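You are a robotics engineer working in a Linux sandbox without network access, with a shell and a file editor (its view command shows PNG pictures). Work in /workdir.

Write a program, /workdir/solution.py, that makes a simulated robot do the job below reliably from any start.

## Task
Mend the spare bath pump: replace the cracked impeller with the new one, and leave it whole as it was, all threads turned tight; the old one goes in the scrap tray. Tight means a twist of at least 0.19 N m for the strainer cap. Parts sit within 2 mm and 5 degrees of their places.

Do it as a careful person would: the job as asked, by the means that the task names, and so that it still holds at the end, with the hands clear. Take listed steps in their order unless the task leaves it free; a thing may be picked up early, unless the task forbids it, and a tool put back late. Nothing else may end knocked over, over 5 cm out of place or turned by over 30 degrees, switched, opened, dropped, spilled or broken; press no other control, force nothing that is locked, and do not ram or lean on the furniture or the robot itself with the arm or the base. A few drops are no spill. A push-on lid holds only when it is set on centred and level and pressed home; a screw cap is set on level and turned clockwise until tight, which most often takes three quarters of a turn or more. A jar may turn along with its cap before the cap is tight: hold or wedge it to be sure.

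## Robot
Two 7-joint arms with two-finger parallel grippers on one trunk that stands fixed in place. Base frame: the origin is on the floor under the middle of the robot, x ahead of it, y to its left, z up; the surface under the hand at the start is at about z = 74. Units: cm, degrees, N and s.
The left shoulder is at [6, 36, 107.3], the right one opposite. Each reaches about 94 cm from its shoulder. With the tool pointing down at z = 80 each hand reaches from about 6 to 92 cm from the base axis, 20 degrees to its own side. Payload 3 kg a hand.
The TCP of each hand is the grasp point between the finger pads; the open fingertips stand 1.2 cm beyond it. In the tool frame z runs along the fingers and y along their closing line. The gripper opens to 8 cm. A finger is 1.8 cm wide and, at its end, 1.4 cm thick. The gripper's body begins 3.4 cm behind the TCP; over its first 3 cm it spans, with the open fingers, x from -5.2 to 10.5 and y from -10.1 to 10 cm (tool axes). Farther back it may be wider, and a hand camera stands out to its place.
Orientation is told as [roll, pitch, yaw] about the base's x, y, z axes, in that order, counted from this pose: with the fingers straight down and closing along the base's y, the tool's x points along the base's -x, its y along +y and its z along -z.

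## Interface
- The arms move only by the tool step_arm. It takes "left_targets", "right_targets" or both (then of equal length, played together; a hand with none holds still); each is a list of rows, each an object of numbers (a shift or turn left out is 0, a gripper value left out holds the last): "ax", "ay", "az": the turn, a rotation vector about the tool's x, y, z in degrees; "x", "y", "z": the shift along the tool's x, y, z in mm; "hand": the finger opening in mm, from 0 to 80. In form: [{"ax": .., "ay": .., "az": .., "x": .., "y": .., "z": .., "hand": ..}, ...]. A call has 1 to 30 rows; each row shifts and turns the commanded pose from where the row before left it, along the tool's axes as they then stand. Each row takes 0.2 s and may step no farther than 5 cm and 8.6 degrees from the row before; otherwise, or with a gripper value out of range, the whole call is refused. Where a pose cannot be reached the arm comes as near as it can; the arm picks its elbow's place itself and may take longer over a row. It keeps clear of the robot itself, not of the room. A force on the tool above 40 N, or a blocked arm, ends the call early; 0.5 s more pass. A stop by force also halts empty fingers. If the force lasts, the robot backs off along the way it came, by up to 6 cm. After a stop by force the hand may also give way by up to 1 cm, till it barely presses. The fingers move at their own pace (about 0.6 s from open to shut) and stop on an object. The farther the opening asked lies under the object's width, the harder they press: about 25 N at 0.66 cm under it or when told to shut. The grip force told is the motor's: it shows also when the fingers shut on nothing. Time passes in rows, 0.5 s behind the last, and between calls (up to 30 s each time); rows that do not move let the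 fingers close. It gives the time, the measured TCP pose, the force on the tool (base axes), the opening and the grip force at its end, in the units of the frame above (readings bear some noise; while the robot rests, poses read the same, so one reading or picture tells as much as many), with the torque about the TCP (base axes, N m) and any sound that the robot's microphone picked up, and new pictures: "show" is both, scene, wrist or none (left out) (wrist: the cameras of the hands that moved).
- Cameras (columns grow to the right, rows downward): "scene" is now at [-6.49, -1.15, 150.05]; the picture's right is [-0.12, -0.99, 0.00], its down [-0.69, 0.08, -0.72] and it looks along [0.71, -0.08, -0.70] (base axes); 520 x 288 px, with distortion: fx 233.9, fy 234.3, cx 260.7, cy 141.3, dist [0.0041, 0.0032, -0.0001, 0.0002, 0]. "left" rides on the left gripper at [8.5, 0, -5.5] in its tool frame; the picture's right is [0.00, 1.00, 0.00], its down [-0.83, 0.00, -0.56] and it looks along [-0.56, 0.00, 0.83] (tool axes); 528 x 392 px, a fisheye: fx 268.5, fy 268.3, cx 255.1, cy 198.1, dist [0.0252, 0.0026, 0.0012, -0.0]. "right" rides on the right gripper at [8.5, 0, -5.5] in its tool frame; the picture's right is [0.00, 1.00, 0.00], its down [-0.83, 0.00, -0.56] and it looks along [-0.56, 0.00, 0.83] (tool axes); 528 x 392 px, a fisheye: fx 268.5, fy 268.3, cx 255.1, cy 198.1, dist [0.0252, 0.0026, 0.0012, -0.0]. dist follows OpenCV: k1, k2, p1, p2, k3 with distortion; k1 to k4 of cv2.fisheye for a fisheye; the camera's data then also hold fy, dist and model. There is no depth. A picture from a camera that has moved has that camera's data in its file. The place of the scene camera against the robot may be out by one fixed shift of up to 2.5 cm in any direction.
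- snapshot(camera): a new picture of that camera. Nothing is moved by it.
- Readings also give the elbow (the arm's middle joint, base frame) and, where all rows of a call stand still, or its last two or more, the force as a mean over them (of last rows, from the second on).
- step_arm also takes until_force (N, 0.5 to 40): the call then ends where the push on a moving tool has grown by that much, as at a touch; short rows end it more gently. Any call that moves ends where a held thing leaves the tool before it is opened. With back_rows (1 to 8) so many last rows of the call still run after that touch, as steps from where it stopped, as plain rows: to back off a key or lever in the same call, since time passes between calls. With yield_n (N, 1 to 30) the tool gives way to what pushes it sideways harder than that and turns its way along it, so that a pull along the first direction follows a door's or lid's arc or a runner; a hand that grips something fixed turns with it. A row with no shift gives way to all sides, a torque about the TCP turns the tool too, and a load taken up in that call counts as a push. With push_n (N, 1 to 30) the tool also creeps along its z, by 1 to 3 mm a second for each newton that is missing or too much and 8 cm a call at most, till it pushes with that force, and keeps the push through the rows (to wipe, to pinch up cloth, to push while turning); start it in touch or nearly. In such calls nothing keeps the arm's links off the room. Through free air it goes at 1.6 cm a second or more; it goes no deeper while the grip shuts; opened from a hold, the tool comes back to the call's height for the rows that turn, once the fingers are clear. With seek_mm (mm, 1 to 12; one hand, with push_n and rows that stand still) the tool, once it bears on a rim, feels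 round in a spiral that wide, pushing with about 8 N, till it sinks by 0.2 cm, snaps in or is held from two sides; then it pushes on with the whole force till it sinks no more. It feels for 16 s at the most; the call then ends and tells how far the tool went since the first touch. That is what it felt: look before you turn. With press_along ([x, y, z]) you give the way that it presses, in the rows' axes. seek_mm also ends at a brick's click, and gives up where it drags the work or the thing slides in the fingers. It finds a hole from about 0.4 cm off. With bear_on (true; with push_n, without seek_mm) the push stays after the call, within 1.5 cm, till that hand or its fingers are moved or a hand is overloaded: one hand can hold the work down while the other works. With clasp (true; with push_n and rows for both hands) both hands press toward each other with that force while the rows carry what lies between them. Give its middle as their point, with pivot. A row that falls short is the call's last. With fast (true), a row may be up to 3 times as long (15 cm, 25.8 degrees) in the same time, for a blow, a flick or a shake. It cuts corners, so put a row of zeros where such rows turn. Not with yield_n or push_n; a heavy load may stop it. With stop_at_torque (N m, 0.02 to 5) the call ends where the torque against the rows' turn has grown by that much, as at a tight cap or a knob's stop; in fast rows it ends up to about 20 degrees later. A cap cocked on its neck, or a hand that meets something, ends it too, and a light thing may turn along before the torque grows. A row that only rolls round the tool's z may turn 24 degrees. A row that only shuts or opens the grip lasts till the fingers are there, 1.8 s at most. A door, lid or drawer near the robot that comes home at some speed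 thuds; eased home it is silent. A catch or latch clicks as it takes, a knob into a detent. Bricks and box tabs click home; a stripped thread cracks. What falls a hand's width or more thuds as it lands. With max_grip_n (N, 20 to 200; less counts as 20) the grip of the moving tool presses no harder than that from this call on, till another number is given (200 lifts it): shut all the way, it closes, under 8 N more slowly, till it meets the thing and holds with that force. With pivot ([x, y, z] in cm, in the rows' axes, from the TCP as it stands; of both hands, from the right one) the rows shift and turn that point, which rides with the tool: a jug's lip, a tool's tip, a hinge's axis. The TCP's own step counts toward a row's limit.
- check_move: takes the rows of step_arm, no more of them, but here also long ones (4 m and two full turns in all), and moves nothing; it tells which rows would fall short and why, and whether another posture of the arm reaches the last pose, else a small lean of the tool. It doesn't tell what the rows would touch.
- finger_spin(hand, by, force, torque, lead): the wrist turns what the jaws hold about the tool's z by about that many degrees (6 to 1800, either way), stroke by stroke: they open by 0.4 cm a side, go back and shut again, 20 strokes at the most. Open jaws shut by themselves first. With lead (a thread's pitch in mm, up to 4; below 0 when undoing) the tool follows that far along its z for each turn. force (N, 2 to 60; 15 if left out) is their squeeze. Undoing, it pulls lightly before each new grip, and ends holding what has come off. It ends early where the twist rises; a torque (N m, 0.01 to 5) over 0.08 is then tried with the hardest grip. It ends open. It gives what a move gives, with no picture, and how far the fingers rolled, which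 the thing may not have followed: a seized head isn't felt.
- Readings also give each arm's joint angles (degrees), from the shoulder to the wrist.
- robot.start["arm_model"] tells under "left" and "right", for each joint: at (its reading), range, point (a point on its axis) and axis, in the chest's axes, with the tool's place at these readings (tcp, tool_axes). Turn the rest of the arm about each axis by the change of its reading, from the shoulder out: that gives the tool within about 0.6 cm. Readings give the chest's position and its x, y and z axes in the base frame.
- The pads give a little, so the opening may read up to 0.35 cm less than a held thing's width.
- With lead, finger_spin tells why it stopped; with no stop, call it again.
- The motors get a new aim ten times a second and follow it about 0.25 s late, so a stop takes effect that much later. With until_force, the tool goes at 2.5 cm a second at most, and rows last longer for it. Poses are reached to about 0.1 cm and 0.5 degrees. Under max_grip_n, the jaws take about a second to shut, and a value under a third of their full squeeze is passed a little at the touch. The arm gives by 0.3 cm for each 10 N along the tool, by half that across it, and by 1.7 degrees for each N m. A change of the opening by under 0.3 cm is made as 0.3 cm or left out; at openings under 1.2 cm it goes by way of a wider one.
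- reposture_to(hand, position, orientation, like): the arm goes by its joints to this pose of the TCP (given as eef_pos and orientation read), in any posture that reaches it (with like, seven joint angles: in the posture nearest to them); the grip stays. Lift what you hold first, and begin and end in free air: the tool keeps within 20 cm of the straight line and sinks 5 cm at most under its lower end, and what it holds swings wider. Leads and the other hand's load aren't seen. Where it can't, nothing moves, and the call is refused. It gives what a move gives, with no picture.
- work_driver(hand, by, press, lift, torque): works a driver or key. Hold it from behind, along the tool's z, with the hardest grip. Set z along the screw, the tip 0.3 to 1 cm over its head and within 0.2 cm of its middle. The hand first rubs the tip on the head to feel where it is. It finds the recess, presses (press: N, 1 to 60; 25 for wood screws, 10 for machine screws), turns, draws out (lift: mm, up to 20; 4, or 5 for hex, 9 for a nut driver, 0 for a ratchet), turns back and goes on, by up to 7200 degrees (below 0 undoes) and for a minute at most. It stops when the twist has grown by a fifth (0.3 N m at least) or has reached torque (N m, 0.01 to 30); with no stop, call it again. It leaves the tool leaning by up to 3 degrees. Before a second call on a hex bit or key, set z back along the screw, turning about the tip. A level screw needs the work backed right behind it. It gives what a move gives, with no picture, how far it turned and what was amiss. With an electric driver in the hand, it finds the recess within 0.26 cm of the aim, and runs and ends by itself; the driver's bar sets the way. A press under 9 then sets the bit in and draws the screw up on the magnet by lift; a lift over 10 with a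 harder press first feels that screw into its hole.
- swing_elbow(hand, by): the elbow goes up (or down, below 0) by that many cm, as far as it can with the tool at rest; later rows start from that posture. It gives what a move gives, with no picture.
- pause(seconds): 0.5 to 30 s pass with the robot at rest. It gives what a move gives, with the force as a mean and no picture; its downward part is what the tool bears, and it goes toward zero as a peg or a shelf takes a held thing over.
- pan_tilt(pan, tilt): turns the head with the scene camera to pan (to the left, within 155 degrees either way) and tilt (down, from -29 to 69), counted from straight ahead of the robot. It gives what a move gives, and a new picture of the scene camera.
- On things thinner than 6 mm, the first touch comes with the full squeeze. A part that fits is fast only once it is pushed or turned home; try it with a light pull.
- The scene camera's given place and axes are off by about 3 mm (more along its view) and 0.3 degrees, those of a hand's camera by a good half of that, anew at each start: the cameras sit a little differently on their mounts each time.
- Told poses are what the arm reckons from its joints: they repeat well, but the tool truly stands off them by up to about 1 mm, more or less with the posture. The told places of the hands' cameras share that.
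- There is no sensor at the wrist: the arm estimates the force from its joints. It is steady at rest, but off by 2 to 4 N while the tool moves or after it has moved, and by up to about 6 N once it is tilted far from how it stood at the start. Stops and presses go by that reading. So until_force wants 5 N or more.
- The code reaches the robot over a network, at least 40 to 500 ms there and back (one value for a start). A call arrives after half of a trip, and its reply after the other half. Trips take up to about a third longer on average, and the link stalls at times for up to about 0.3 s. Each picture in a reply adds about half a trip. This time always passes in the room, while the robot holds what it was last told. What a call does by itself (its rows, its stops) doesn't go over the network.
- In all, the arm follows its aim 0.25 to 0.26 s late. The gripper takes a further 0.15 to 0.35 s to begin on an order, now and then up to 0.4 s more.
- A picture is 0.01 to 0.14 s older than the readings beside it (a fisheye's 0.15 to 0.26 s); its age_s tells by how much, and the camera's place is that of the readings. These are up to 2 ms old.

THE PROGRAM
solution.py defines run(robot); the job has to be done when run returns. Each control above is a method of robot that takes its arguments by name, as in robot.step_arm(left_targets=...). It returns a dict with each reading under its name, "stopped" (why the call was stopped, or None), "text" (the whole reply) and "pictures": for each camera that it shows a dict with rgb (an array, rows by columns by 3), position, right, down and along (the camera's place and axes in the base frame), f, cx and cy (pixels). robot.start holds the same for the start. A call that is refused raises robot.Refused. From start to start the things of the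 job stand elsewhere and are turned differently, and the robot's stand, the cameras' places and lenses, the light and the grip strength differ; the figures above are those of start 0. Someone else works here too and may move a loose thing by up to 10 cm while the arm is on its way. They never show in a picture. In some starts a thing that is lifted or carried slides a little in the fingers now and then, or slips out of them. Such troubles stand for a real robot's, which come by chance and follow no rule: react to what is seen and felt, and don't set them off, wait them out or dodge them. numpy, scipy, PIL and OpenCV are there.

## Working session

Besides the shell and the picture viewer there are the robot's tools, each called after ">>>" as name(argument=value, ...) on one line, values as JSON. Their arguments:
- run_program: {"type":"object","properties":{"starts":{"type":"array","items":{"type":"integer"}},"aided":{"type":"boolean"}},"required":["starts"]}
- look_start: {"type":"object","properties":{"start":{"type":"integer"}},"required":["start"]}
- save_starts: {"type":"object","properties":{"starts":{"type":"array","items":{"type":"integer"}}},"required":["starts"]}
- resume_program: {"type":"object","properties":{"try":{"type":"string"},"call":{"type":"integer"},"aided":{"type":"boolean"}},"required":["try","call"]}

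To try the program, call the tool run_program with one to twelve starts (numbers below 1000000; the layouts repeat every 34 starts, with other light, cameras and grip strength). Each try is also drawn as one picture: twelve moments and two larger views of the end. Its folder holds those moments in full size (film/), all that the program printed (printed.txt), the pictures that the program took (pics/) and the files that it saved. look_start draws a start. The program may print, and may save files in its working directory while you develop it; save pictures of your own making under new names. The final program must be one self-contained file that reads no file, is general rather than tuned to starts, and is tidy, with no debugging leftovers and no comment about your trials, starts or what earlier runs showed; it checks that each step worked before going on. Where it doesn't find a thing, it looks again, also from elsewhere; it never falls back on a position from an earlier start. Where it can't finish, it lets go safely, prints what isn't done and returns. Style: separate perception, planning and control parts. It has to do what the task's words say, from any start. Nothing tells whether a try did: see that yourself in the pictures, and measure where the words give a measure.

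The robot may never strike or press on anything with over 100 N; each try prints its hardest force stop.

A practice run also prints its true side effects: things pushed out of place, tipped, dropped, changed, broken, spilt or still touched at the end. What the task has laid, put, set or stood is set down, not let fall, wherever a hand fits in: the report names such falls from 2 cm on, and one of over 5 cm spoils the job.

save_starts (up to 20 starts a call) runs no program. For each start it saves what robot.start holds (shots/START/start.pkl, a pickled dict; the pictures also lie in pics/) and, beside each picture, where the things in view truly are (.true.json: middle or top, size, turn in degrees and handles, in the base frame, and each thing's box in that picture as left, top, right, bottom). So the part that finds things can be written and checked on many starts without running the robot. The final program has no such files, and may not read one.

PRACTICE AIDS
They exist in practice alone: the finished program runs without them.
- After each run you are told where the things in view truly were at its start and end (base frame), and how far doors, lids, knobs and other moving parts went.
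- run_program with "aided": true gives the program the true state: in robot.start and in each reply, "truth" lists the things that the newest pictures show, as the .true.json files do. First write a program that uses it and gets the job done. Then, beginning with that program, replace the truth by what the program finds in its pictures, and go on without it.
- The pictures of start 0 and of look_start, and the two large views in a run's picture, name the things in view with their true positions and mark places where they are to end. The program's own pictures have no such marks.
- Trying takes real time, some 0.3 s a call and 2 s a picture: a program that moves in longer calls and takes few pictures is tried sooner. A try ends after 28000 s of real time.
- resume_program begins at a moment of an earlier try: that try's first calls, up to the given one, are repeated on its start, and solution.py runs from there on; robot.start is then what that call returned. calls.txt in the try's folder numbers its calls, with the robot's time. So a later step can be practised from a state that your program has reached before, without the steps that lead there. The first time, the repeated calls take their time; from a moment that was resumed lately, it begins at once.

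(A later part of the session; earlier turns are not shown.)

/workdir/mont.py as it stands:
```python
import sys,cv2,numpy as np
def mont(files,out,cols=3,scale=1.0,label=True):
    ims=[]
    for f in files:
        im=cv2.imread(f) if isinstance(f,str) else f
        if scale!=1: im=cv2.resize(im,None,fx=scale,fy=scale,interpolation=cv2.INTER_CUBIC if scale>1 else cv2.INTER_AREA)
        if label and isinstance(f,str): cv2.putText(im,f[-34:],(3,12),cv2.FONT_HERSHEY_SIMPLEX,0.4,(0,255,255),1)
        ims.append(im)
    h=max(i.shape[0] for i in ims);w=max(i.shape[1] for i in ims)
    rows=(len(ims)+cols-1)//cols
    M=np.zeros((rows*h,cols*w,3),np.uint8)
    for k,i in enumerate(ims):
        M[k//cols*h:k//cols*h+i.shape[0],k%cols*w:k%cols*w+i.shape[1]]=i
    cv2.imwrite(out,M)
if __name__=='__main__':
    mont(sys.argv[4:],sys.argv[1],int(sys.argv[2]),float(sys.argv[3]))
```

View /workdir/view/m.png

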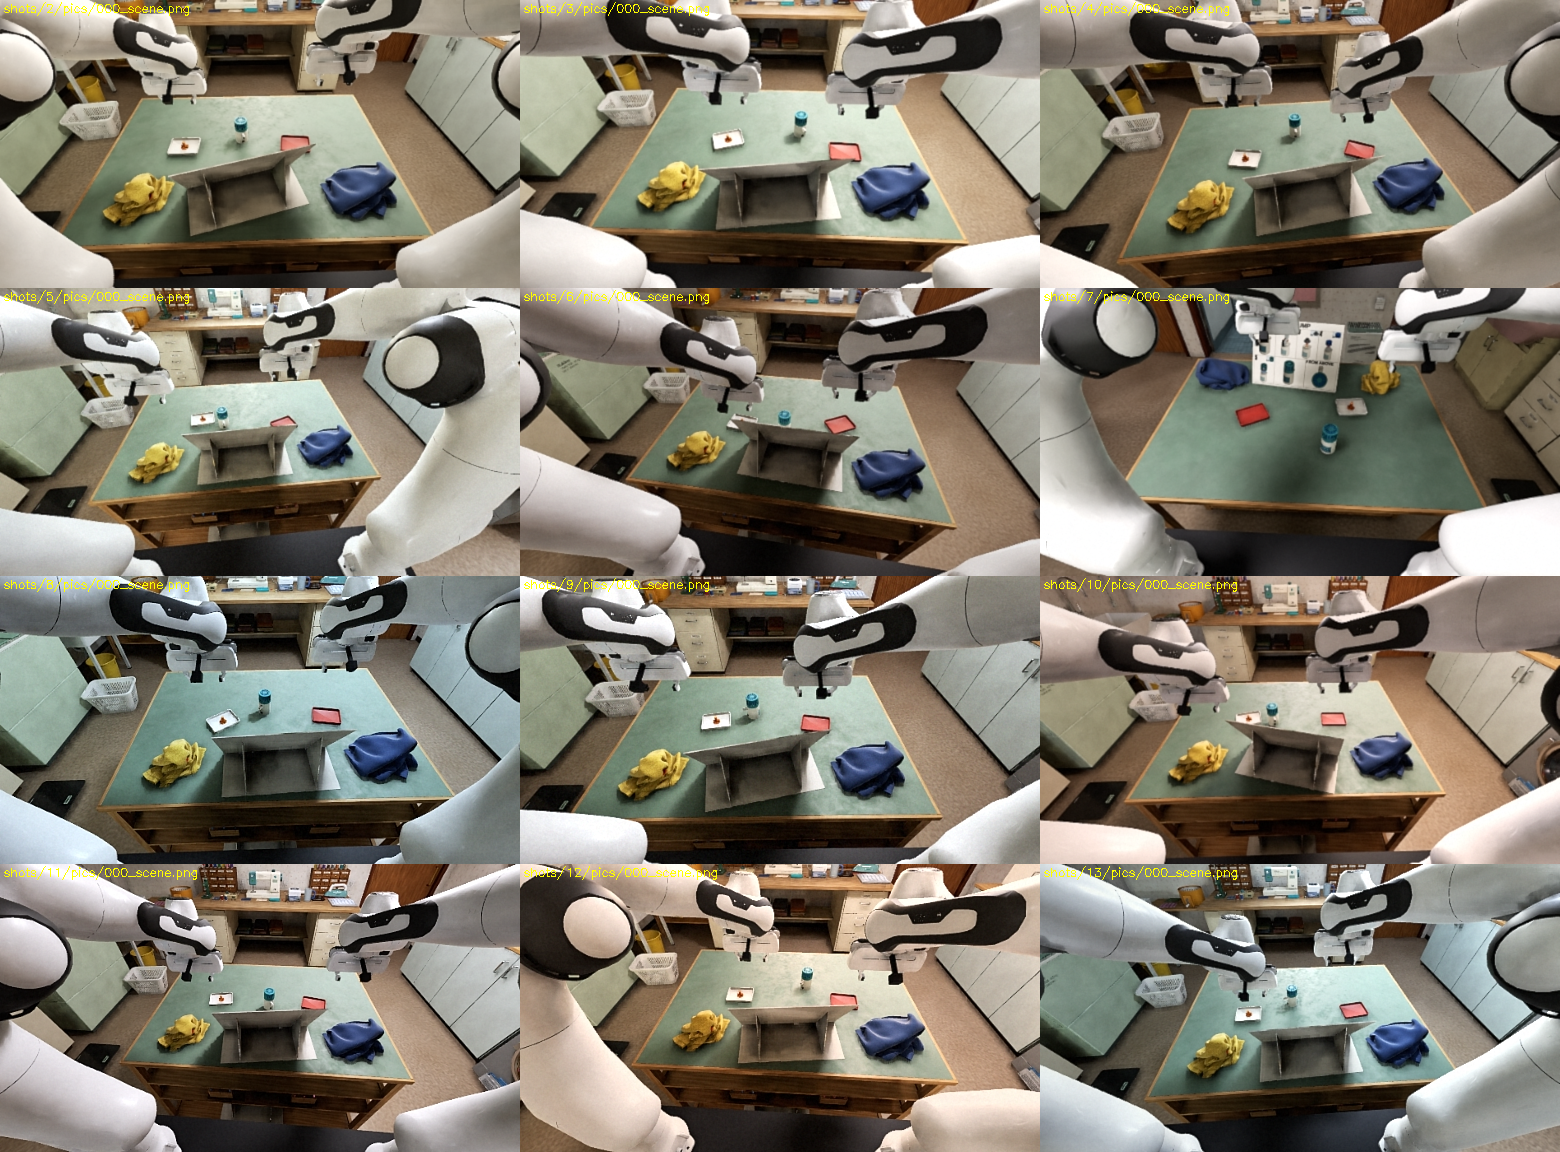

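>>> save_starts(starts=[20,21,22,23,24,25,26,27,28,29,30,31,32,33])

```text
shots/20: start.pkl, pics/000_scene.true.json, pics/000_right.true.json, pics/000_left.true.json
shots/21: start.pkl, pics/000_scene.true.json, pics/000_right.true.json, pics/000_left.true.json
shots/22: start.pkl, pics/000_scene.true.json, pics/000_right.true.json, pics/000_left.true.json
shots/23: start.pkl, pics/000_scene.true.json, pics/000_right.true.json, pics/000_left.true.json
shots/24: start.pkl, pics/000_scene.true.json, pics/000_right.true.json, pics/000_left.true.json
shots/25: start.pkl, pics/000_scene.true.json, pics/000_right.true.json, pics/000_left.true.json
shots/26: start.pkl, pics/000_scene.true.json, pics/000_right.true.json, pics/000_left.true.json
shots/27: start.pkl, pics/000_scene.true.json, pics/000_right.true.json, pics/000_left.true.json
shots/28: start.pkl, pics/000_scene.true.json, pics/000_right.true.json, pics/000_left.true.json
shots/29: start.pkl, pics/000_scene.true.json, pics/000_right.true.json, pics/000_left.true.json
shots/30: start.pkl, pics/000_scene.true.json, pics/000_right.true.json, pics/000_left.true.json
shots/31: start.pkl, pics/000_scene.true.json, pics/000_right.true.json, pics/000_left.true.json
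shots/32: start.pkl, pics/000_scene.true.json, pics/000_right.true.json, pics/000_left.true.json
shots/33: start.pkl, pics/000_scene.true.json, pics/000_right.true.json, pics/000_left.true.json
```

```bash
cd /workdir; cat > tab.py <<'E'
import json,glob,pickle,sys
def truth(s):
    T={}
    for c in ('scene','left','right'):
        for t in json.load(open(f'shots/{s}/pics/000_{c}.true.json'))['things']:
            T[t['name']]=t
    return T
if __name__=='__main__':
  for s in sorted(int(p.split('/')[1]) for p in glob.glob('shots/*/start.pkl')):
    T=truth(s)
    f=lambda n:('%5.1f %5.1f %4d'%(*T[n]['centre'][:2],T[n]['yaw']) if n in T else ' '*16)
    print('%2d'%s,'cap',f('strainer cap'),'| dish',f('spares dish'),'| tray',f('scrap tray'),'| leaf',f('spare bath pump leaflet'),'|',T['spare bath pump']['foot_top_z'],[n for n in T if n not in ('strainer cap','spares dish','scrap tray','spare bath pump leaflet','spare bath pump','new impeller','pump filter','pump cover','pump scrap','blue shorts','yellow t-shirt')])
E
python3 tab.py
```

```text
 0 cap  66.1  -8.4   65 | dish  71.1  15.0   93 | tray  64.4 -40.1   85 | leaf  41.8 -11.5   77 | [74.0, 82.2] []
 1 cap  75.2  -4.5   78 | dish  81.9  27.8  111 | tray  73.0 -23.9  111 | leaf  50.0   3.2   89 | [74.0, 82.2] []
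 2 cap  73.4   6.2  104 | dish  68.9  31.7   90 | tray  69.0 -18.1   84 | leaf  42.7   3.7  105 | [74.0, 82.2] []
 3 cap  73.4  -5.7  113 | dish  67.7  26.6  109 | tray  62.2 -24.7   87 | leaf  38.8   3.3   97 | [74.0, 82.2] []
 4 cap  79.8  -5.4   90 | dish  64.8  18.4   80 | tray  65.0 -34.7   63 | leaf  40.6  -8.1   96 | [74.0, 82.2] []
 5 cap  75.5  12.4   95 | dish  81.4  24.9   97 | tray  72.3 -21.0  112 | leaf  49.4   2.0   92 | [74.0, 82.2] []
 6 cap  65.6  11.0  101 | dish  67.9  32.4   82 | tray  74.2 -15.9  119 | leaf  47.9   5.3   87 | [74.0, 82.2] []
 7 cap  49.0  -8.8 -122 | dish  72.5 -20.0  -85 | tray  65.5  23.9  -63 | leaf  95.1   6.0  -97 | [74.0, 82.2] []
 8 cap  76.9  -3.4   58 | dish  70.1  16.1  123 | tray  72.1 -32.4   80 | leaf  43.4  -7.3   93 | [74.0, 82.2] []
 9 cap  75.1  12.6   24 | dish  70.7  29.8  100 | tray  68.2 -16.6   79 | leaf  41.2   6.6  101 | [74.0, 82.2] []
10 cap  78.0  11.9  108 | dish  80.7  25.6  103 | tray                  | leaf  50.6   3.3   76 | [74.0, 82.2] []
11 cap  74.8   2.0  114 | dish  78.8  30.0  100 | tray  78.3 -23.3   78 | leaf  49.7   1.7   97 | [74.0, 82.2] []
12 cap  80.1  -8.8   53 | dish  71.3  25.1   91 | tray  69.4 -27.3   86 | leaf  44.9  -1.1   96 | [74.0, 82.2] []
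13 cap  73.4  -1.3   24 | dish  66.0  21.9   92 | tray  65.5 -34.0   98 | leaf  39.6  -7.7   92 | [74.0, 82.2] []
14 cap  77.2 -12.0   96 | dish  63.1  19.9  108 | tray  67.8 -30.1  109 | leaf  42.6  -9.5   88 | [74.0, 82.2] []
15 cap  70.3 -13.7  153 | dish  67.1  17.9   80 | tray  73.9 -38.4   83 | leaf  45.9 -14.7   82 | [74.0, 82.2] []
16 cap  50.3  -0.5 -114 | dish  69.3 -21.4  -73 | tray  67.1  25.1 -128 | leaf                  | [74.0, 82.2] []
17 cap  74.8   8.5  145 | dish  71.3  31.7   55 | tray  74.2 -20.0   90 | leaf  46.6  -0.3   95 | [74.0, 82.2] []
18 cap  81.1   8.9   84 | dish  72.4  24.0  120 | tray  65.0 -25.3   95 | leaf  39.1  -5.1   85 | [74.0, 82.2] []
19 cap  72.8  -9.5   29 | dish  70.1  16.3  110 | tray  71.2 -32.1   69 | leaf  36.0 -16.4   90 | [74.0, 82.2] []
20 cap  65.9   9.1  137 | dish  64.1  29.3   56 | tray  70.1 -22.3  114 | leaf  40.7   2.3   90 | [74.0, 82.2] []
21 cap  82.1 -19.5   70 | dish  76.1  16.6   66 | tray                  | leaf  49.4 -13.0   79 | [74.0, 82.2] []
22 cap  77.7 -12.4   51 | dish  81.2  15.2   95 | tray                  | leaf  51.3  -7.2   91 | [74.0, 82.2] []
23 cap  72.2  15.4  103 | dish  71.2  35.9  114 | tray  65.1 -17.3   79 | leaf  36.6   8.3   93 | [74.0, 82.2] []
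24 cap  67.3   6.4  136 | dish  67.9  21.5   78 | tray  68.7 -24.0  105 | leaf  35.4  -1.5   92 | [74.0, 82.2] []
25 cap  61.8  10.4  134 | dish  62.9  37.5   95 | tray  66.4 -12.2   97 | leaf  38.7   8.4   88 | [74.0, 82.2] []
26 cap  46.5  11.7 -102 | dish  65.5 -19.8  -68 | tray  64.6  28.4 -112 | leaf                  | [74.0, 82.2] []
27 cap  68.6   9.8 -120 | dish  82.1 -25.4 -119 | tray                  | leaf                  | [74.0, 82.2] []
28 cap  72.4   1.7   31 | dish  78.7  22.9  106 | tray  78.2 -25.3   61 | leaf  51.2  -4.6  102 | [74.0, 82.2] []
29 cap  69.7   2.1   80 | dish  77.2  25.9  106 | tray  71.2 -17.8   85 | leaf  44.6   1.4   78 | [74.0, 82.2] []
30 cap  72.8  -4.0  145 | dish  76.7  14.9   65 | tray  73.0 -29.8   69 | leaf  41.4  -8.5   92 | [74.0, 82.2] []
31 cap  70.6   2.6   73 | dish  70.3  23.9  106 | tray  64.9 -23.1   64 | leaf  38.4  -2.2   97 | [74.0, 82.2] []
32 cap  76.1  -1.5  121 | dish  70.7  16.8   75 | tray  67.5 -35.4   71 | leaf  45.3 -10.3   97 | [74.0, 82.2] []
33 cap  60.6   5.4 -133 | dish  70.0 -19.8  -96 | tray  63.8  22.2  -81 | leaf                  | [74.0, 82.2] []
```

```bash
cd /workdir; cat > lib0.py <<'E'
import math, pickle
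import numpy as np, cv2
from scipy.spatial.transform import Rotation as Rot
R0=np.diag([-1.,1.,-1.])
CAM_P=np.array([8.5,0,-5.5]); CAM_AL=np.array([-0.5619,0,0.8272])
def ori2R(o): return Rot.from_euler('xyz',o,degrees=True).as_matrix()@R0
def R2ori(R): return Rot.from_matrix(R@R0.T).as_euler('xyz',degrees=True)
def rows_between(p0,Ra,p1,Rb,step=4.5,turn=8.0,nmin=1):
    rv=Rot.from_matrix(Ra.T@Rb).as_rotvec()
    n=max(nmin,int(math.ceil(max(np.linalg.norm(p1-p0)/step,np.degrees(np.linalg.norm(rv))/turn))))
    rows=[];R=Ra
    for i in range(n):
        d=R.T@(p1-p0)/n*10; a=np.degrees(rv)/n
        rows.append(dict(x=d[0],y=d[1],z=d[2],ax=a[0],ay=a[1],az=a[2]))
        R=R@Rot.from_rotvec(rv/n).as_matrix()
    return [{k:float(v) for k,v in r.items()} for r in rows]
class Bot:
    def __init__(s,robot):
        s.r=robot; s.last=robot.start; s.n=0; s.shots=[]
    def pose(s,h): return np.array(s.last[h+'_eef_pos'],float),ori2R(s.last[h+'_orientation'])
    def brief(s,h,tag=''):
        L=s.last
        print(tag,h,'t=%.1f'%L['time'],L[h+'_eef_pos'],L[h+'_orientation'],'F',L[h+'_force'],'T',L[h+'_ft_torque'],'w',L[h+'_gripper_width'],'g',L[h+'_grip_force'],'stop:',L['stopped'],{k:v for k,v in L.items() if 'sound' in k or 'heard' in k})
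    def call(s,name,**kw):
        s.last=getattr(s.r,name)(**kw); return s.last
    def rows(s,h,rows,**kw):
        for i in range(0,len(rows),30):
            s.call('step_arm',**{h+'_targets':rows[i:i+30]},**kw)
            if s.last['stopped']: break
        return s.last
    def go(s,h,p,o=None,hand=None,step=4.5,**kw):
        p0,Ra=s.pose(h)
        Rb=Ra if o is None else (ori2R(o) if np.ndim(o)==1 else o)
        rows=rows_between(p0,Ra,np.array(p,float),Rb,step)
        if hand is not None: rows[0]['hand']=hand
        return s.rows(h,rows,**kw)
    def grip(s,h,mm,n=1,**kw): return s.rows(h,[{'hand':mm}]+[{'x':0}]*(n-1),**kw)
    def snap(s,c,name):
        r=s.r.snapshot(camera=c); pic=r['pictures'][c]
        pic=dict(pic); pic['read']={k:v for k,v in s.last.items() if k not in('pictures','arm_model')}; pic['truth']=r.get('truth')
        pickle.dump(pic,open(name+'.pkl','wb'))
        cv2.imwrite(name+'.png',pic['rgb'][:,:,::-1])
        return pic
    def look(s,h,target,o,dist):
        R=ori2R(o); p=np.array(target)-R@CAM_AL*dist-R@CAM_P
        return s.go(h,p,R)
def T(robot,name,src=None):
    for t in (src or robot.start)['truth']:
        if t['name']==name: return t
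E
cat > e1.py <<'E'
def run(robot):
    b=Bot(robot)
    print(robot.start.get('truth'))
    h='left'
    b.go('right',[50,-40,110],[0,0,0]); b.brief('right')
    for i,(dy,dz) in enumerate([(0,0),(11,5),(0,5),(-11,5),(-11,-5),(0,-5),(11,-5)]):
        tgt=[92+dy*0.12,6+dy,88+dz]
        b.look(h,tgt,[0,-25,-7],34 if i==0 else 22); b.brief(h)
        b.snap(h,'leaf%d'%i)
    b.go(h,[60,6,110],[0,0,0])
    b.go(h,[49,-8.8,105],[0,0,0])
    for i,(yaw,pit) in enumerate([(0,0),(0,30),(-60,0),(-60,-25),(-110,-25),(40,-25)]):
        b.look(h,[49,-8.8,83],[0,pit,yaw],22); b.brief(h)
        b.snap(h,'pump%d'%i)
    print(b.last['text'])
E
cat lib0.py e1.py > solution.py
```

```text
(no output)
```

>>> run_program(starts=[7], aided=true)

```text
start 7: the program ran to its end; ended at 32 s after 29 calls; force stops 0; side effects: none; picture: runs/004_start7/film.png
truly, at the start (base frame, cm): spare bath pump middle [49.9, -9.3, 78.1], turned -122.0 degrees; new impeller middle [72.5, -20.0, 75.9], turned -85.0 degrees; pump cover middle [49.0, -8.8, 82.9], turned -122.0 degrees; pump filter middle [49.0, -8.8, 83.8], turned -122.0 degrees; strainer cap middle [49.0, -8.8, 83.3], turned -122.0 degrees; pump scrap top [65.5, 23.9, 74.4], turned -63.0 degrees; scrap tray middle [65.5, 23.9, 74.8], turned -63.0 degrees; spare bath pump leaflet middle [95.1, 6.0, 87.3], turned -97.0 degrees; spares dish middle [72.5, -20.0, 74.8], turned -85.0 degrees
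truly, at the end (base frame, cm): spare bath pump middle [49.9, -9.3, 78.1], turned -122.0 degrees; new impeller middle [72.5, -20.0, 75.9], turned -85.0 degrees; pump cover middle [49.0, -8.8, 82.9], turned -122.0 degrees; pump filter middle [49.0, -8.8, 83.8], turned -122.0 degrees; strainer cap middle [49.0, -8.8, 83.3], turned -122.0 degrees; pump scrap top [65.5, 23.9, 74.4], turned -63.0 degrees; spares dish middle [72.5, -20.0, 74.8], turned -85.0 degrees
_top_z': [74.0, 75.6]}]
 right t=1.2 [49.95, -39.99, 109.92] [0.2, -0.1, 0.1] F [-1.0, 0.8, -0.7] T [-0.07, -0.28, 0.07] w 8.0 g 0.1 stop: None {}
 left t=2.6 [72.92, 8.33, 104.13] [0.3, -24.9, -7.0] F [1.6, -1.2, 1.3] T [0.14, 0.21, 0.01] w 8.0 g 0.0 stop: None {}
 left t=4.2 [84.67, 18.09, 102.73] [-0.4, -24.9, -6.8] F [1.1, -0.4, 1.9] T [0.05, 0.18, -0.08] w 8.0 g 0.2 stop: None {}
 left t=6.0 [83.12, 7.02, 102.87] [0.0, -25.0, -7.2] F [1.7, -0.8, 1.4] T [0.18, 0.29, 0.12] w 8.0 g 0.0 stop: None {}
 left t=7.8 [81.89, -3.92, 102.82] [0.2, -25.2, -6.8] F [1.1, -1.3, 1.3] T [0.28, 0.12, 0.02] w 8.0 g 0.1 stop: None {}
 left t=9.4 [81.88, -3.92, 92.92] [0.0, -24.9, -7.2] F [0.0, -2.1, -0.7] T [0.26, 0.11, 0.12] w 8.0 g 0.1 stop: None {}
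 left t=11.6 [83.16, 6.98, 92.85] [0.0, -24.9, -7.2] F [-0.1, 0.0, 1.8] T [0.09, 0.14, 0.0] w 8.0 g 0.1 stop: None {}
 left t=13.1 [84.54, 18.2, 92.83] [0.0, -25.1, -6.9] F [1.4, -0.5, 2.3] T [0.19, 0.25, -0.06] w 8.0 g 0.1 stop: None {}
 left t=19.3 [45.05, -8.85, 95.64] [-0.3, -0.2, -0.1] F [0.2, -1.8, 0.9] T [0.26, 0.08, 0.02] w 8.0 g 0.0 stop: None {}
 left t=20.9 [52.01, -8.91, 95.99] [-0.3, 30.2, -0.6] F [-0.5, -1.7, 0.7] T [0.15, 0.0, -0.14] w 8.0 g 0.0 stop: None {}
 left t=23.5 [47.14, -5.36, 95.75] [0.3, 0.2, -59.8] F [-0.2, -0.4, 0.5] T [0.18, -0.02, -0.08] w 8.0 g 0.0 stop: None {}
 left t=25.1 [44.54, -1.15, 92.87] [-0.4, -24.9, -59.7] F [-0.1, -0.8, 1.4] T [0.25, -0.03, -0.09] w 8.0 g 0.0 stop: None {}
 left t=27.3 [51.95, -0.55, 92.91] [0.0, -24.8, -110.4] F [0.6, -1.6, 2.0] T [0.2, 0.19, -0.33] w 8.0 g 0.0 stop: None {}
 left t=32.0 [42.37, -14.51, 92.84] [-0.1, -24.8, 40.4] F [0.6, -1.0, 2.4] T [0.11, 0.19, -0.08] w 8.0 g 0.0 stop: None {}
time: 32.0
left_eef_pos: [42.37, -14.51, 92.84]
left_orientation: [-0.1, -24.8, 40.4]
left_force: [0.6, -1.0, 2.4]
left_ft_torque: [0.11, 0.19, -0.08]
left_gripper_width: 8.0
left_grip_force: 0.0
left_joint angles: [81.4, 26.8, -23.7, 107.0, -17.4, 53.9, 111.0]
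left_elbow: [12.4, 15.71, 132.1]
right_eef_pos: [49.98, -39.97, 109.98]
right_orientation: [0.0, 0.0, 0.0]
right_force: [-0.3, 0.6, -2.0]
right_ft_torque: [-0.02, -0.24, 0.11]
right_gripper_width: 8.0
right_grip_force: 0.1
right_joint angles: [-1.3, -19.7, -3.6, 135.2, -1.3, 64.4, -4.1]
right_elbow: [3.1, -36.39, 139.8]
left joints allow a turn about the tool's z of: [330.0, -50.0]
chest position: [0.0, 0.02, 107.29]
chest axes: [[1.0, 0.0, 0.0], [0.0, 1.0, -0.0002], [0.0, 0.0002, 1.0]]
head pan, tilt: [2.6, 48.5]
```

```bash
cd /workdir; ls runs/004_start7 runs/004_start7/pics | head -60; cat runs/004_start7/calls.txt | cut -c1-200 | head; python3 -c "
import cv2
from mont import mont
d='runs/004_start7/'
mont([cv2.imread(d+'leaf%d.png'%i)[::-1,::-1].copy() for i in (1,2,3,6,5,4)],'view/m.png',3,1.2)
mont([cv2.imread(d+'leaf0.png')[::-1,::-1].copy()],'view/m2.png',1,2.5)
mont([cv2.imread(d+'pump%d.png'%i)[::-1,::-1][90:300,150:380].copy() for i in range(6)],'view/m3.png',3,2.5)
"
```

```text
runs/004_start7:
calls.txt
film
film.png
leaf0.pkl
leaf0.png
leaf1.pkl
leaf1.png
leaf2.pkl
leaf2.png
leaf3.pkl
leaf3.png
leaf4.pkl
leaf4.png
leaf5.pkl
leaf5.png
leaf6.pkl
leaf6.png
pics
printed.txt
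pump0.pkl
pump0.png
pump1.pkl
pump1.png
pump2.pkl
pump2.png
pump3.pkl
pump3.png
pump4.pkl
pump4.png
pump5.pkl
pump5.png
solution.py

runs/004_start7/pics:
000_left.json
000_left.png
000_right.json
000_right.png
000_scene.json
000_scene.png
003_left.json
003_left.png
005_left.json
005_left.png
008_left.json
008_left.png
010_left.json
010_left.png
012_left.json
012_left.png
015_left.json
015_left.png
017_left.json
017_left.png
022_left.json
022_left.png
024_left.json
024_left.png
027_left.json
1 1.2 s step_arm
2 2.6 s step_arm
3 2.7 s snapshot
4 4.2 s step_arm
5 4.3 s snapshot
6 6.0 s step_arm
7 6.1 s snapshot
8 7.8 s step_arm
9 8.0 s snapshot
10 9.4 s step_arm
```

View /workdir/view/m2.png

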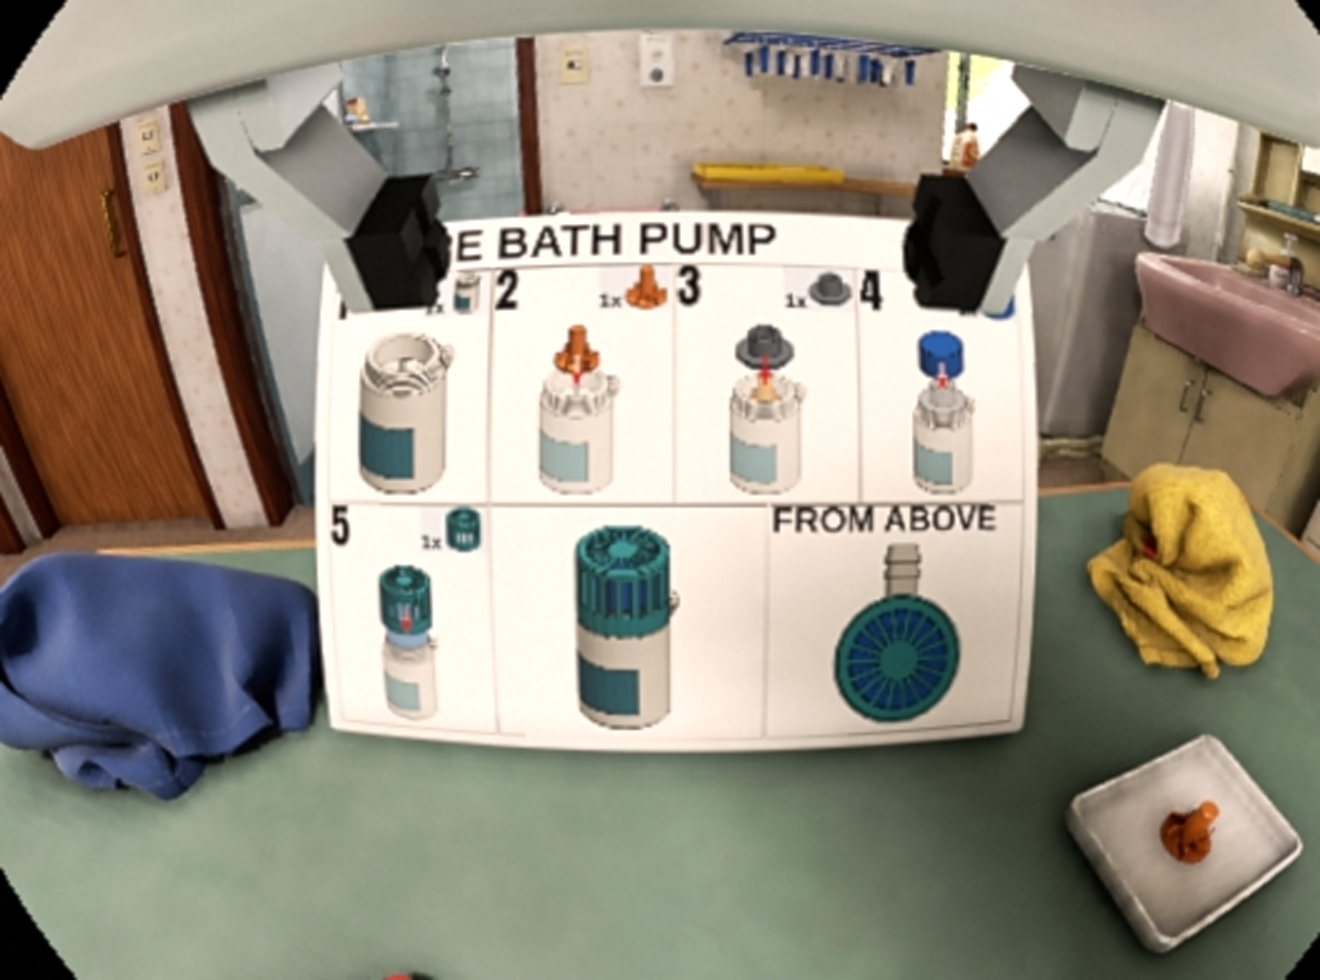

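View /workdir/view/m.png

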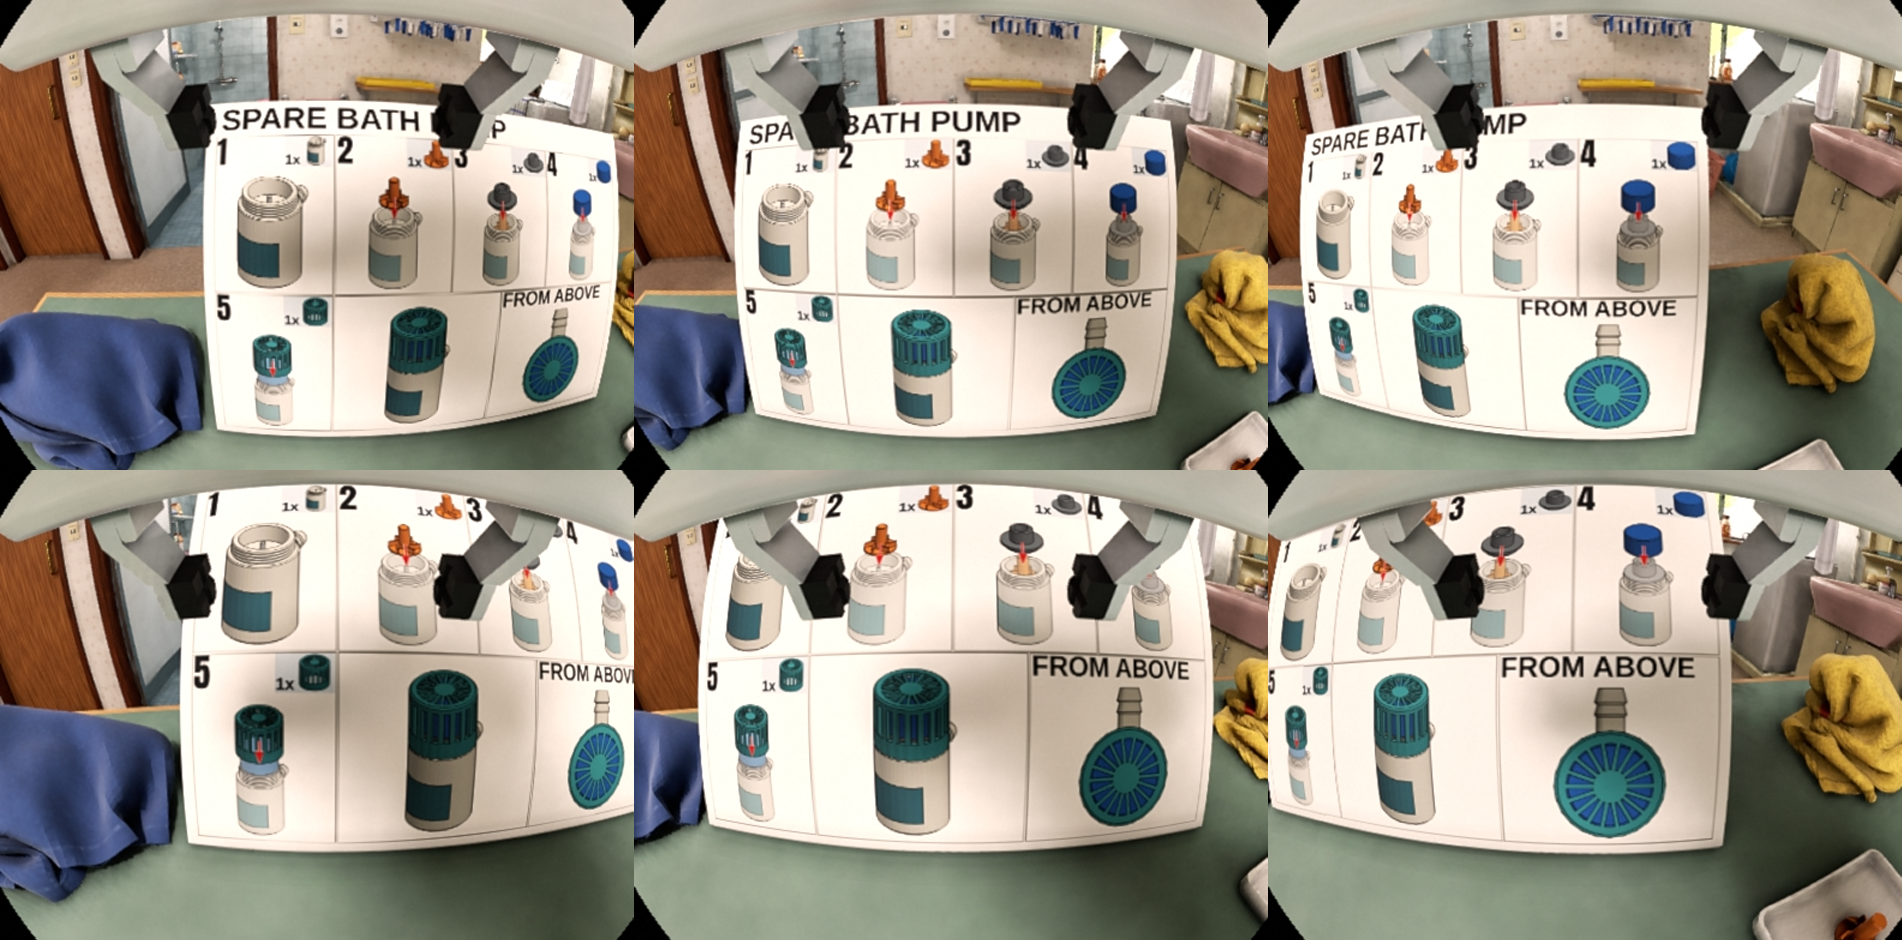

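View /workdir/view/m3.png

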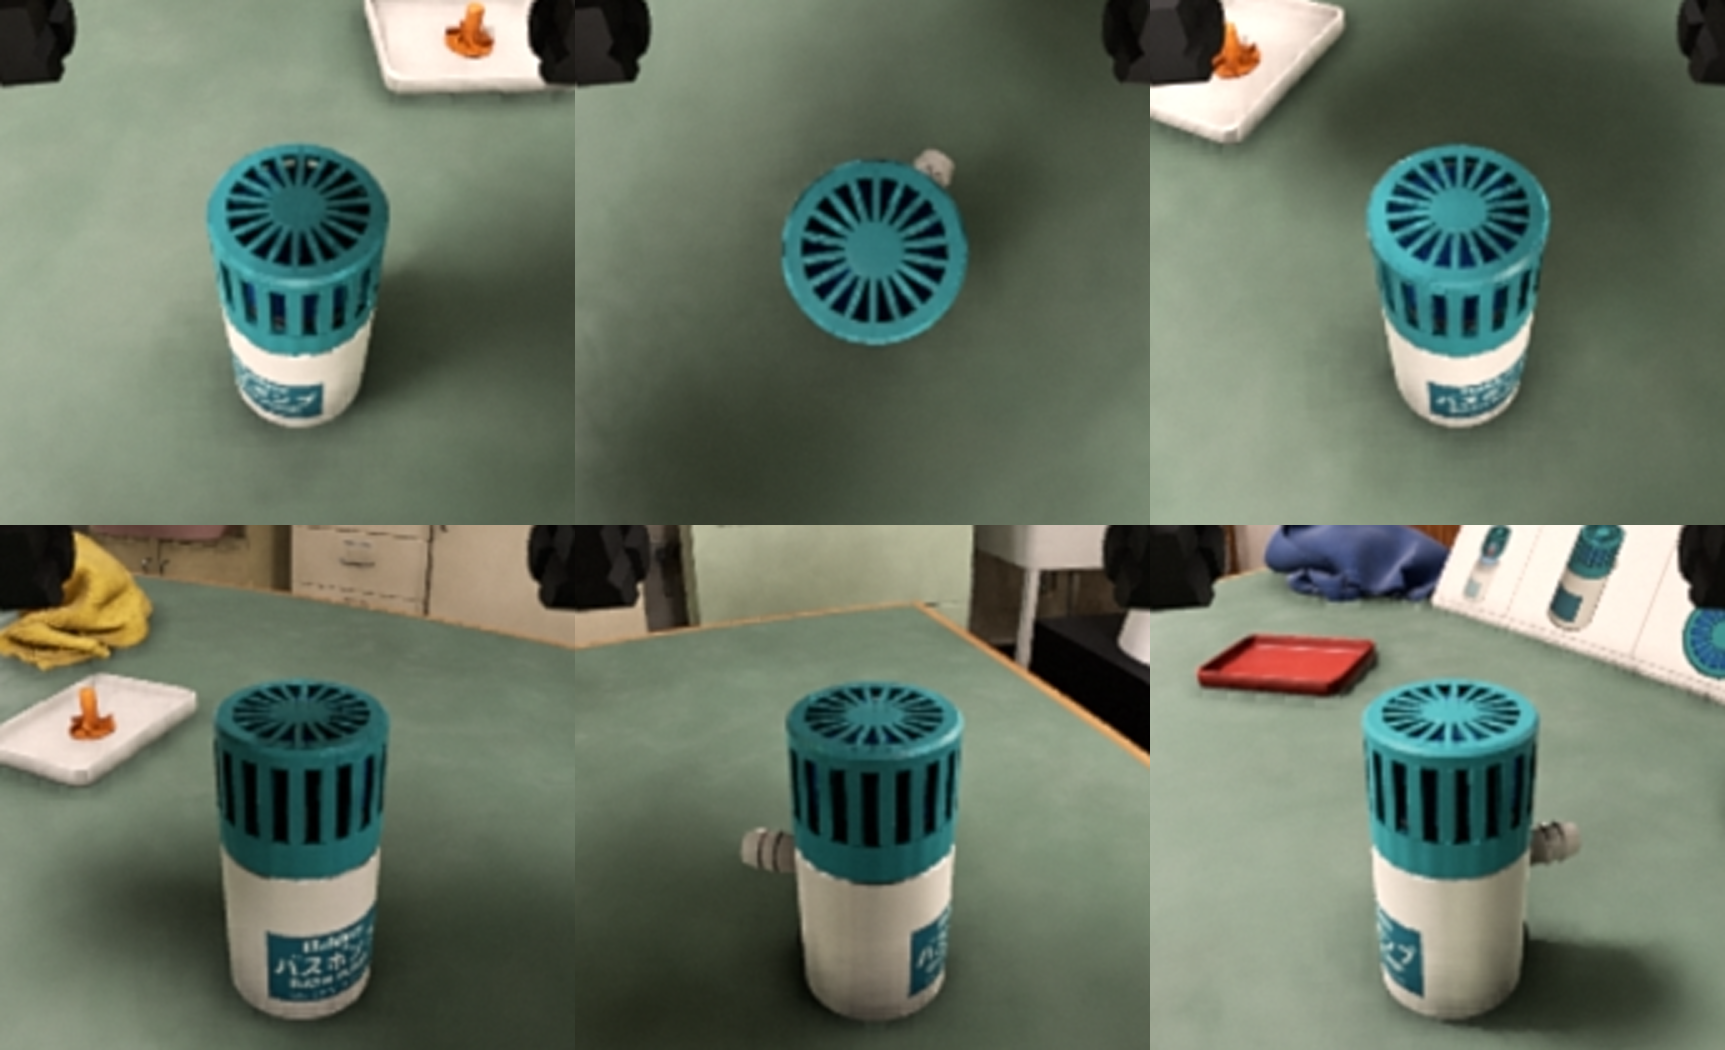

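```bash
cd /workdir; cat > e2.py <<'E'
def run(robot):
    b=Bot(robot)
    b.go('right',[55,-12,105],[0,0,0]); b.brief('right')
    h='left'
    # left camera looks at the right hand from its side
    b.go(h,[55,30,105],[0,0,-90])
    b.look(h,[53,-12,112],[0,-55,-90],36); b.brief(h); b.snap(h,'hand0')
    b.go('right',[55,-12,105],[0,0,-90]); b.brief('right'); b.snap(h,'hand1')
    b.go('right',[55,-12,105],[0,0,0]); 
    b.go('right',[55,-12,105],[0,0,90]); b.brief('right'); b.snap(h,'hand2')
    b.go('right',[55,-12,105],[0,0,0]); b.grip('right',0); b.brief('right');print(b.last['text']); b.snap(h,'hand3'); b.snap('right','hand4')
    b.grip('right',30); b.brief('right'); b.snap('right','hand5')
    b.go('right',[55,-35,105],[0,0,0]); 
    b.go(h,[70,10,105],[0,0,0])
    for i,(y,z) in enumerate([(17,91.5),(9,91.5),(1,91.5),(-7,91.5)]):
        tgt=[94+(y-6)*0.12,y,z]
        b.look(h,tgt,[0,-35,-7],16); b.brief(h)
        b.snap(h,'leaf%d'%i)
    r=robot.check_move(left_targets=[{'z':-900}]); print(r['text']); print({k:v for k,v in r.items() if k!='text'})
E
cat lib0.py e2.py > solution.py
```

```text
(no output)
```

>>> run_program(starts=[7], aided=true)

```text
start 7: the program ran to its end; ended at 35 s after 26 calls; force stops 0; side effects: none; picture: runs/005_start7/film.png
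truly, at the start (base frame, cm): spare bath pump middle [49.9, -9.3, 78.1], turned -122.0 degrees; new impeller middle [72.5, -20.0, 75.9], turned -85.0 degrees; pump cover middle [49.0, -8.8, 82.9], turned -122.0 degrees; pump filter middle [49.0, -8.8, 83.8], turned -122.0 degrees; strainer cap middle [49.0, -8.8, 83.3], turned -122.0 degrees; pump scrap top [65.5, 23.9, 74.4], turned -63.0 degrees; scrap tray middle [65.5, 23.9, 74.8], turned -63.0 degrees; spare bath pump leaflet middle [95.1, 6.0, 87.3], turned -97.0 degrees; spares dish middle [72.5, -20.0, 74.8], turned -85.0 degrees
truly, at the end (base frame, cm): spare bath pump middle [49.9, -9.3, 78.1], turned -122.0 degrees; new impeller middle [72.5, -20.0, 75.9], turned -85.0 degrees; pump cover middle [49.0, -8.8, 82.9], turned -122.0 degrees; pump filter middle [49.0, -8.8, 83.8], turned -122.0 degrees; strainer cap middle [49.0, -8.8, 83.3], turned -122.0 degrees; pump scrap top [65.5, 23.9, 74.4], turned -63.0 degrees; spare bath pump leaflet middle [95.1, 6.0, 87.3], turned -97.0 degrees; spares dish middle [72.5, -20.0, 74.8], turned -85.0 degrees; yellow t-shirt middle [92.8, -36.6, 77.2], its own corners (two of the hem, then the upper outer ends) [[84.9, -37.0, 74.1], [92.1, -36.2, 74.1], [97.7, -46.4, 74.1], [87.3, -28.9, 74.1]], the middle of its top edge [101.2, -38.8, 74.5], 20% lying open; scrap tray middle [65.5, 23.9, 74.8], turned -63.0 degrees
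ts allow a turn about the tool's z of: [90.0, -230.0]
chest position: [0.0, -0.0, 107.29]
chest axes: [[1.0, 0.0, 0.0], [0.0, 1.0, 0.0], [0.0, 0.0, 1.0]]
head pan, tilt: [2.5, 48.5]
 right t=22.6 [54.98, -11.98, 105.05] [0.1, -0.1, -0.3] F [-0.7, 0.4, -1.6] T [-0.08, -0.24, 0.13] w 3.0 g 0.1 stop: None {}
 left t=29.9 [90.56, 17.54, 97.42] [-0.2, -34.9, -7.2] F [0.9, 0.4, 1.7] T [0.08, 0.27, 0.06] w 8.0 g 0.1 stop: None {}
 left t=32.0 [89.55, 9.51, 97.56] [0.0, -34.9, -6.7] F [1.3, -0.4, 2.0] T [0.13, 0.34, 0.08] w 8.0 g 0.0 stop: None {}
 left t=33.2 [88.65, 1.69, 97.58] [0.1, -35.1, -7.0] F [1.3, -1.8, 1.6] T [0.25, 0.22, -0.03] w 8.0 g 0.1 stop: None {}
 left t=34.6 [87.97, -2.33, 97.56] [0.1, -35.2, -7.1] F [1.8, -0.3, 1.6] T [0.24, 0.25, -0.02] w 8.0 g 0.1 stop: None {}
left hand would fall short: row 1 (row 1: the arm is stretched; short by 16.0 cm and 0.0 degrees; no clear posture reaches the last pose from here)
{'stopped': None, 'left hand would fall short': 'row 1 (row 1: the arm is stretched; short by 16.0 cm and 0.0 degrees; no clear posture reaches the last pose from here)', 'truth': [{'name': 'spare bath pump', 'centre': [49.9, -9.3, 78.1], 'size': [5.6, 7.7, 8.2], 'yaw': -122.0, 'tilt': 0, 'foot_top_z': [74.0, 82.2]}, {'name': 'new impeller', 'centre': [72.5, -20.0, 75.9], 'size': [3.4, 3.4, 3.0], 'yaw': -85.0, 'tilt': 0, 'foot_top_z': [74.4, 77.4]}, {'name': 'pump filter', 'centre': [49.0, -8.8, 83.8], 'size': [4.5, 4.5, 2.6], 'yaw': -122.0, 'tilt': 0, 'foot_top_z': [82.5, 85.1]}, {'name': 'strainer cap', 'centre': [49.0, -8.8, 83.3], 'size': [5.7, 5.7, 4.6], 'yaw': -122.0, 'tilt': 0, 'foot_top_z': [81.0, 85.6]}, {'name': 'pump scrap', 'top': [65.5, 23.9, 74.4], 'size': [12.4, 9.4], 'yaw': -63.0}, {'name': 'spare bath pump leaflet', 'centre': [95.1, 6.0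, 87.3], 'size': [42.0, 19.3, 26.5], 'yaw': -97.0, 'tilt': 0, 'foot_top_z': [74.0, 100.5]}, {'name': 'spares dish', 'centre': [72.5, -20.0, 74.8], 'size': [13.0, 10.0, 1.6], 'yaw': -85.0, 'tilt': 0, 'foot_top_z': [74.0, 75.6]}, {'name': 'yellow t-shirt', 'centre': [92.8, -36.6, 77.2], 'corners': [[102.7, -41.0, 74.2], [85.7, -26.6, 74.3], [82.7, -31.5, 74.4], [97.5, -48.3, 74.8]], 'top_z': 85.1, 'own_corners': [[84.9, -37.0, 74.1], [92.1, -36.2, 74.1], [97.7, -46.4, 74.1], [87.3, -28.9, 74.1]], 'lies_open': 0.2, 'neck': [101.2, -38.8, 74.5]}, {'name': 'scrap tray', 'centre': [65.5, 23.9, 74.8], 'size': [13.0, 10.0, 1.6], 'yaw': -63.0, 'tilt': 0, 'foot_top_z': [74.0, 75.6]}], 'pictures': {}}
```

```bash
cd /workdir; cut -c1-220 runs/005_start7/printed.txt | head -40; python3 -c "
import cv2
from mont import mont
d='runs/005_start7/'
mont([cv2.imread(d+'hand%d.png'%i)[::-1,::-1].copy() for i in range(6)],'view/m.png',3,1.2)
mont([cv2.imread(d+'leaf%d.png'%i)[::-1,::-1][90:300,170:370].copy() for i in range(4)],'view/m3.png',4,2.3)
"
```

```text
 right t=1.6 [55.01, -11.96, 105.02] [-0.1, 0.0, 0.0] F [-1.4, -1.5, -1.1] T [0.07, -0.51, 0.09] w 8.0 g 0.1 stop: None {}
 left t=6.7 [53.2, 14.63, 116.45] [-0.6, -55.2, -89.3] F [0.4, 0.1, 1.5] T [0.16, 0.04, -0.17] w 8.0 g 0.0 stop: None {}
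 right t=9.9 [54.98, -11.98, 105.05] [0.0, -0.2, -89.9] F [0.1, 0.1, -1.3] T [0.13, -0.24, 0.25] w 8.0 g 0.0 stop: None {}
 right t=16.2 [55.0, -11.98, 105.03] [0.2, 0.0, 90.1] F [-1.5, 0.3, 0.1] T [0.0, -0.45, 0.12] w 8.0 g 0.0 stop: None {}
 right t=21.0 [54.99, -11.98, 105.05] [0.1, -0.1, -0.3] F [-0.9, 0.4, -1.6] T [-0.07, -0.26, 0.13] w 0.0 g 27.5 stop: None {}
time: 21.0
left_eef_pos: [53.19, 14.65, 116.43]
left_orientation: [-0.6, -55.3, -89.4]
left_force: [0.6, -0.1, 1.6]
left_mean force: [0.65, -0.07, 1.57]
left_ft_torque: [0.2, 0.06, -0.18]
left_gripper_width: 8.0
left_grip_force: 0.0
left_joint angles: [11.6, -12.6, -2.7, 128.8, 60.1, 68.4, -107.2]
left_elbow: [7.21, 36.2, 139.9]
right_eef_pos: [54.99, -11.98, 105.05]
right_orientation: [0.1, -0.1, -0.3]
right_force: [-0.9, 0.4, -1.6]
right_mean force: [-0.81, 0.4, -1.62]
right_ft_torque: [-0.07, -0.26, 0.13]
right_gripper_width: 0.0
right_grip_force: 27.5
right_joint angles: [12.3, 0.8, 13.8, 120.8, -0.2, 58.4, 26.5]
right_elbow: [13.81, -32.29, 138.8]
right joints allow a turn about the tool's z of: [90.0, -230.0]
chest position: [0.0, -0.0, 107.29]
chest axes: [[1.0, 0.0, 0.0], [0.0, 1.0, 0.0], [0.0, 0.0, 1.0]]
head pan, tilt: [2.5, 48.5]
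 right t=22.6 [54.98, -11.98, 105.05] [0.1, -0.1, -0.3] F [-0.7, 0.4, -1.6] T [-0.08, -0.24, 0.13] w 3.0 g 0.1 stop: None {}
 left t=29.9 [90.56, 17.54, 97.42] [-0.2, -34.9, -7.2] F [0.9, 0.4, 1.7] T [0.08, 0.27, 0.06] w 8.0 g 0.1 stop: None {}
 left t=32.0 [89.55, 9.51, 97.56] [0.0, -34.9, -6.7] F [1.3, -0.4, 2.0] T [0.13, 0.34, 0.08] w 8.0 g 0.0 stop: None {}
 left t=33.2 [88.65, 1.69, 97.58] [0.1, -35.1, -7.0] F [1.3, -1.8, 1.6] T [0.25, 0.22, -0.03] w 8.0 g 0.1 stop: None {}
 left t=34.6 [87.97, -2.33, 97.56] [0.1, -35.2, -7.1] F [1.8, -0.3, 1.6] T [0.24, 0.25, -0.02] w 8.0 g 0.1 stop: None {}
left hand would fall short: row 1 (row 1: the arm is stretched; short by 16.0 cm and 0.0 degrees; no clear posture reaches the last pose from here)
{'stopped': None, 'left hand would fall short': 'row 1 (row 1: the arm is stretched; short by 16.0 cm and 0.0 degrees; no clear posture reaches the last pose from here)', 'truth': [{'name': 'spare bath pump', 'centre': [
```

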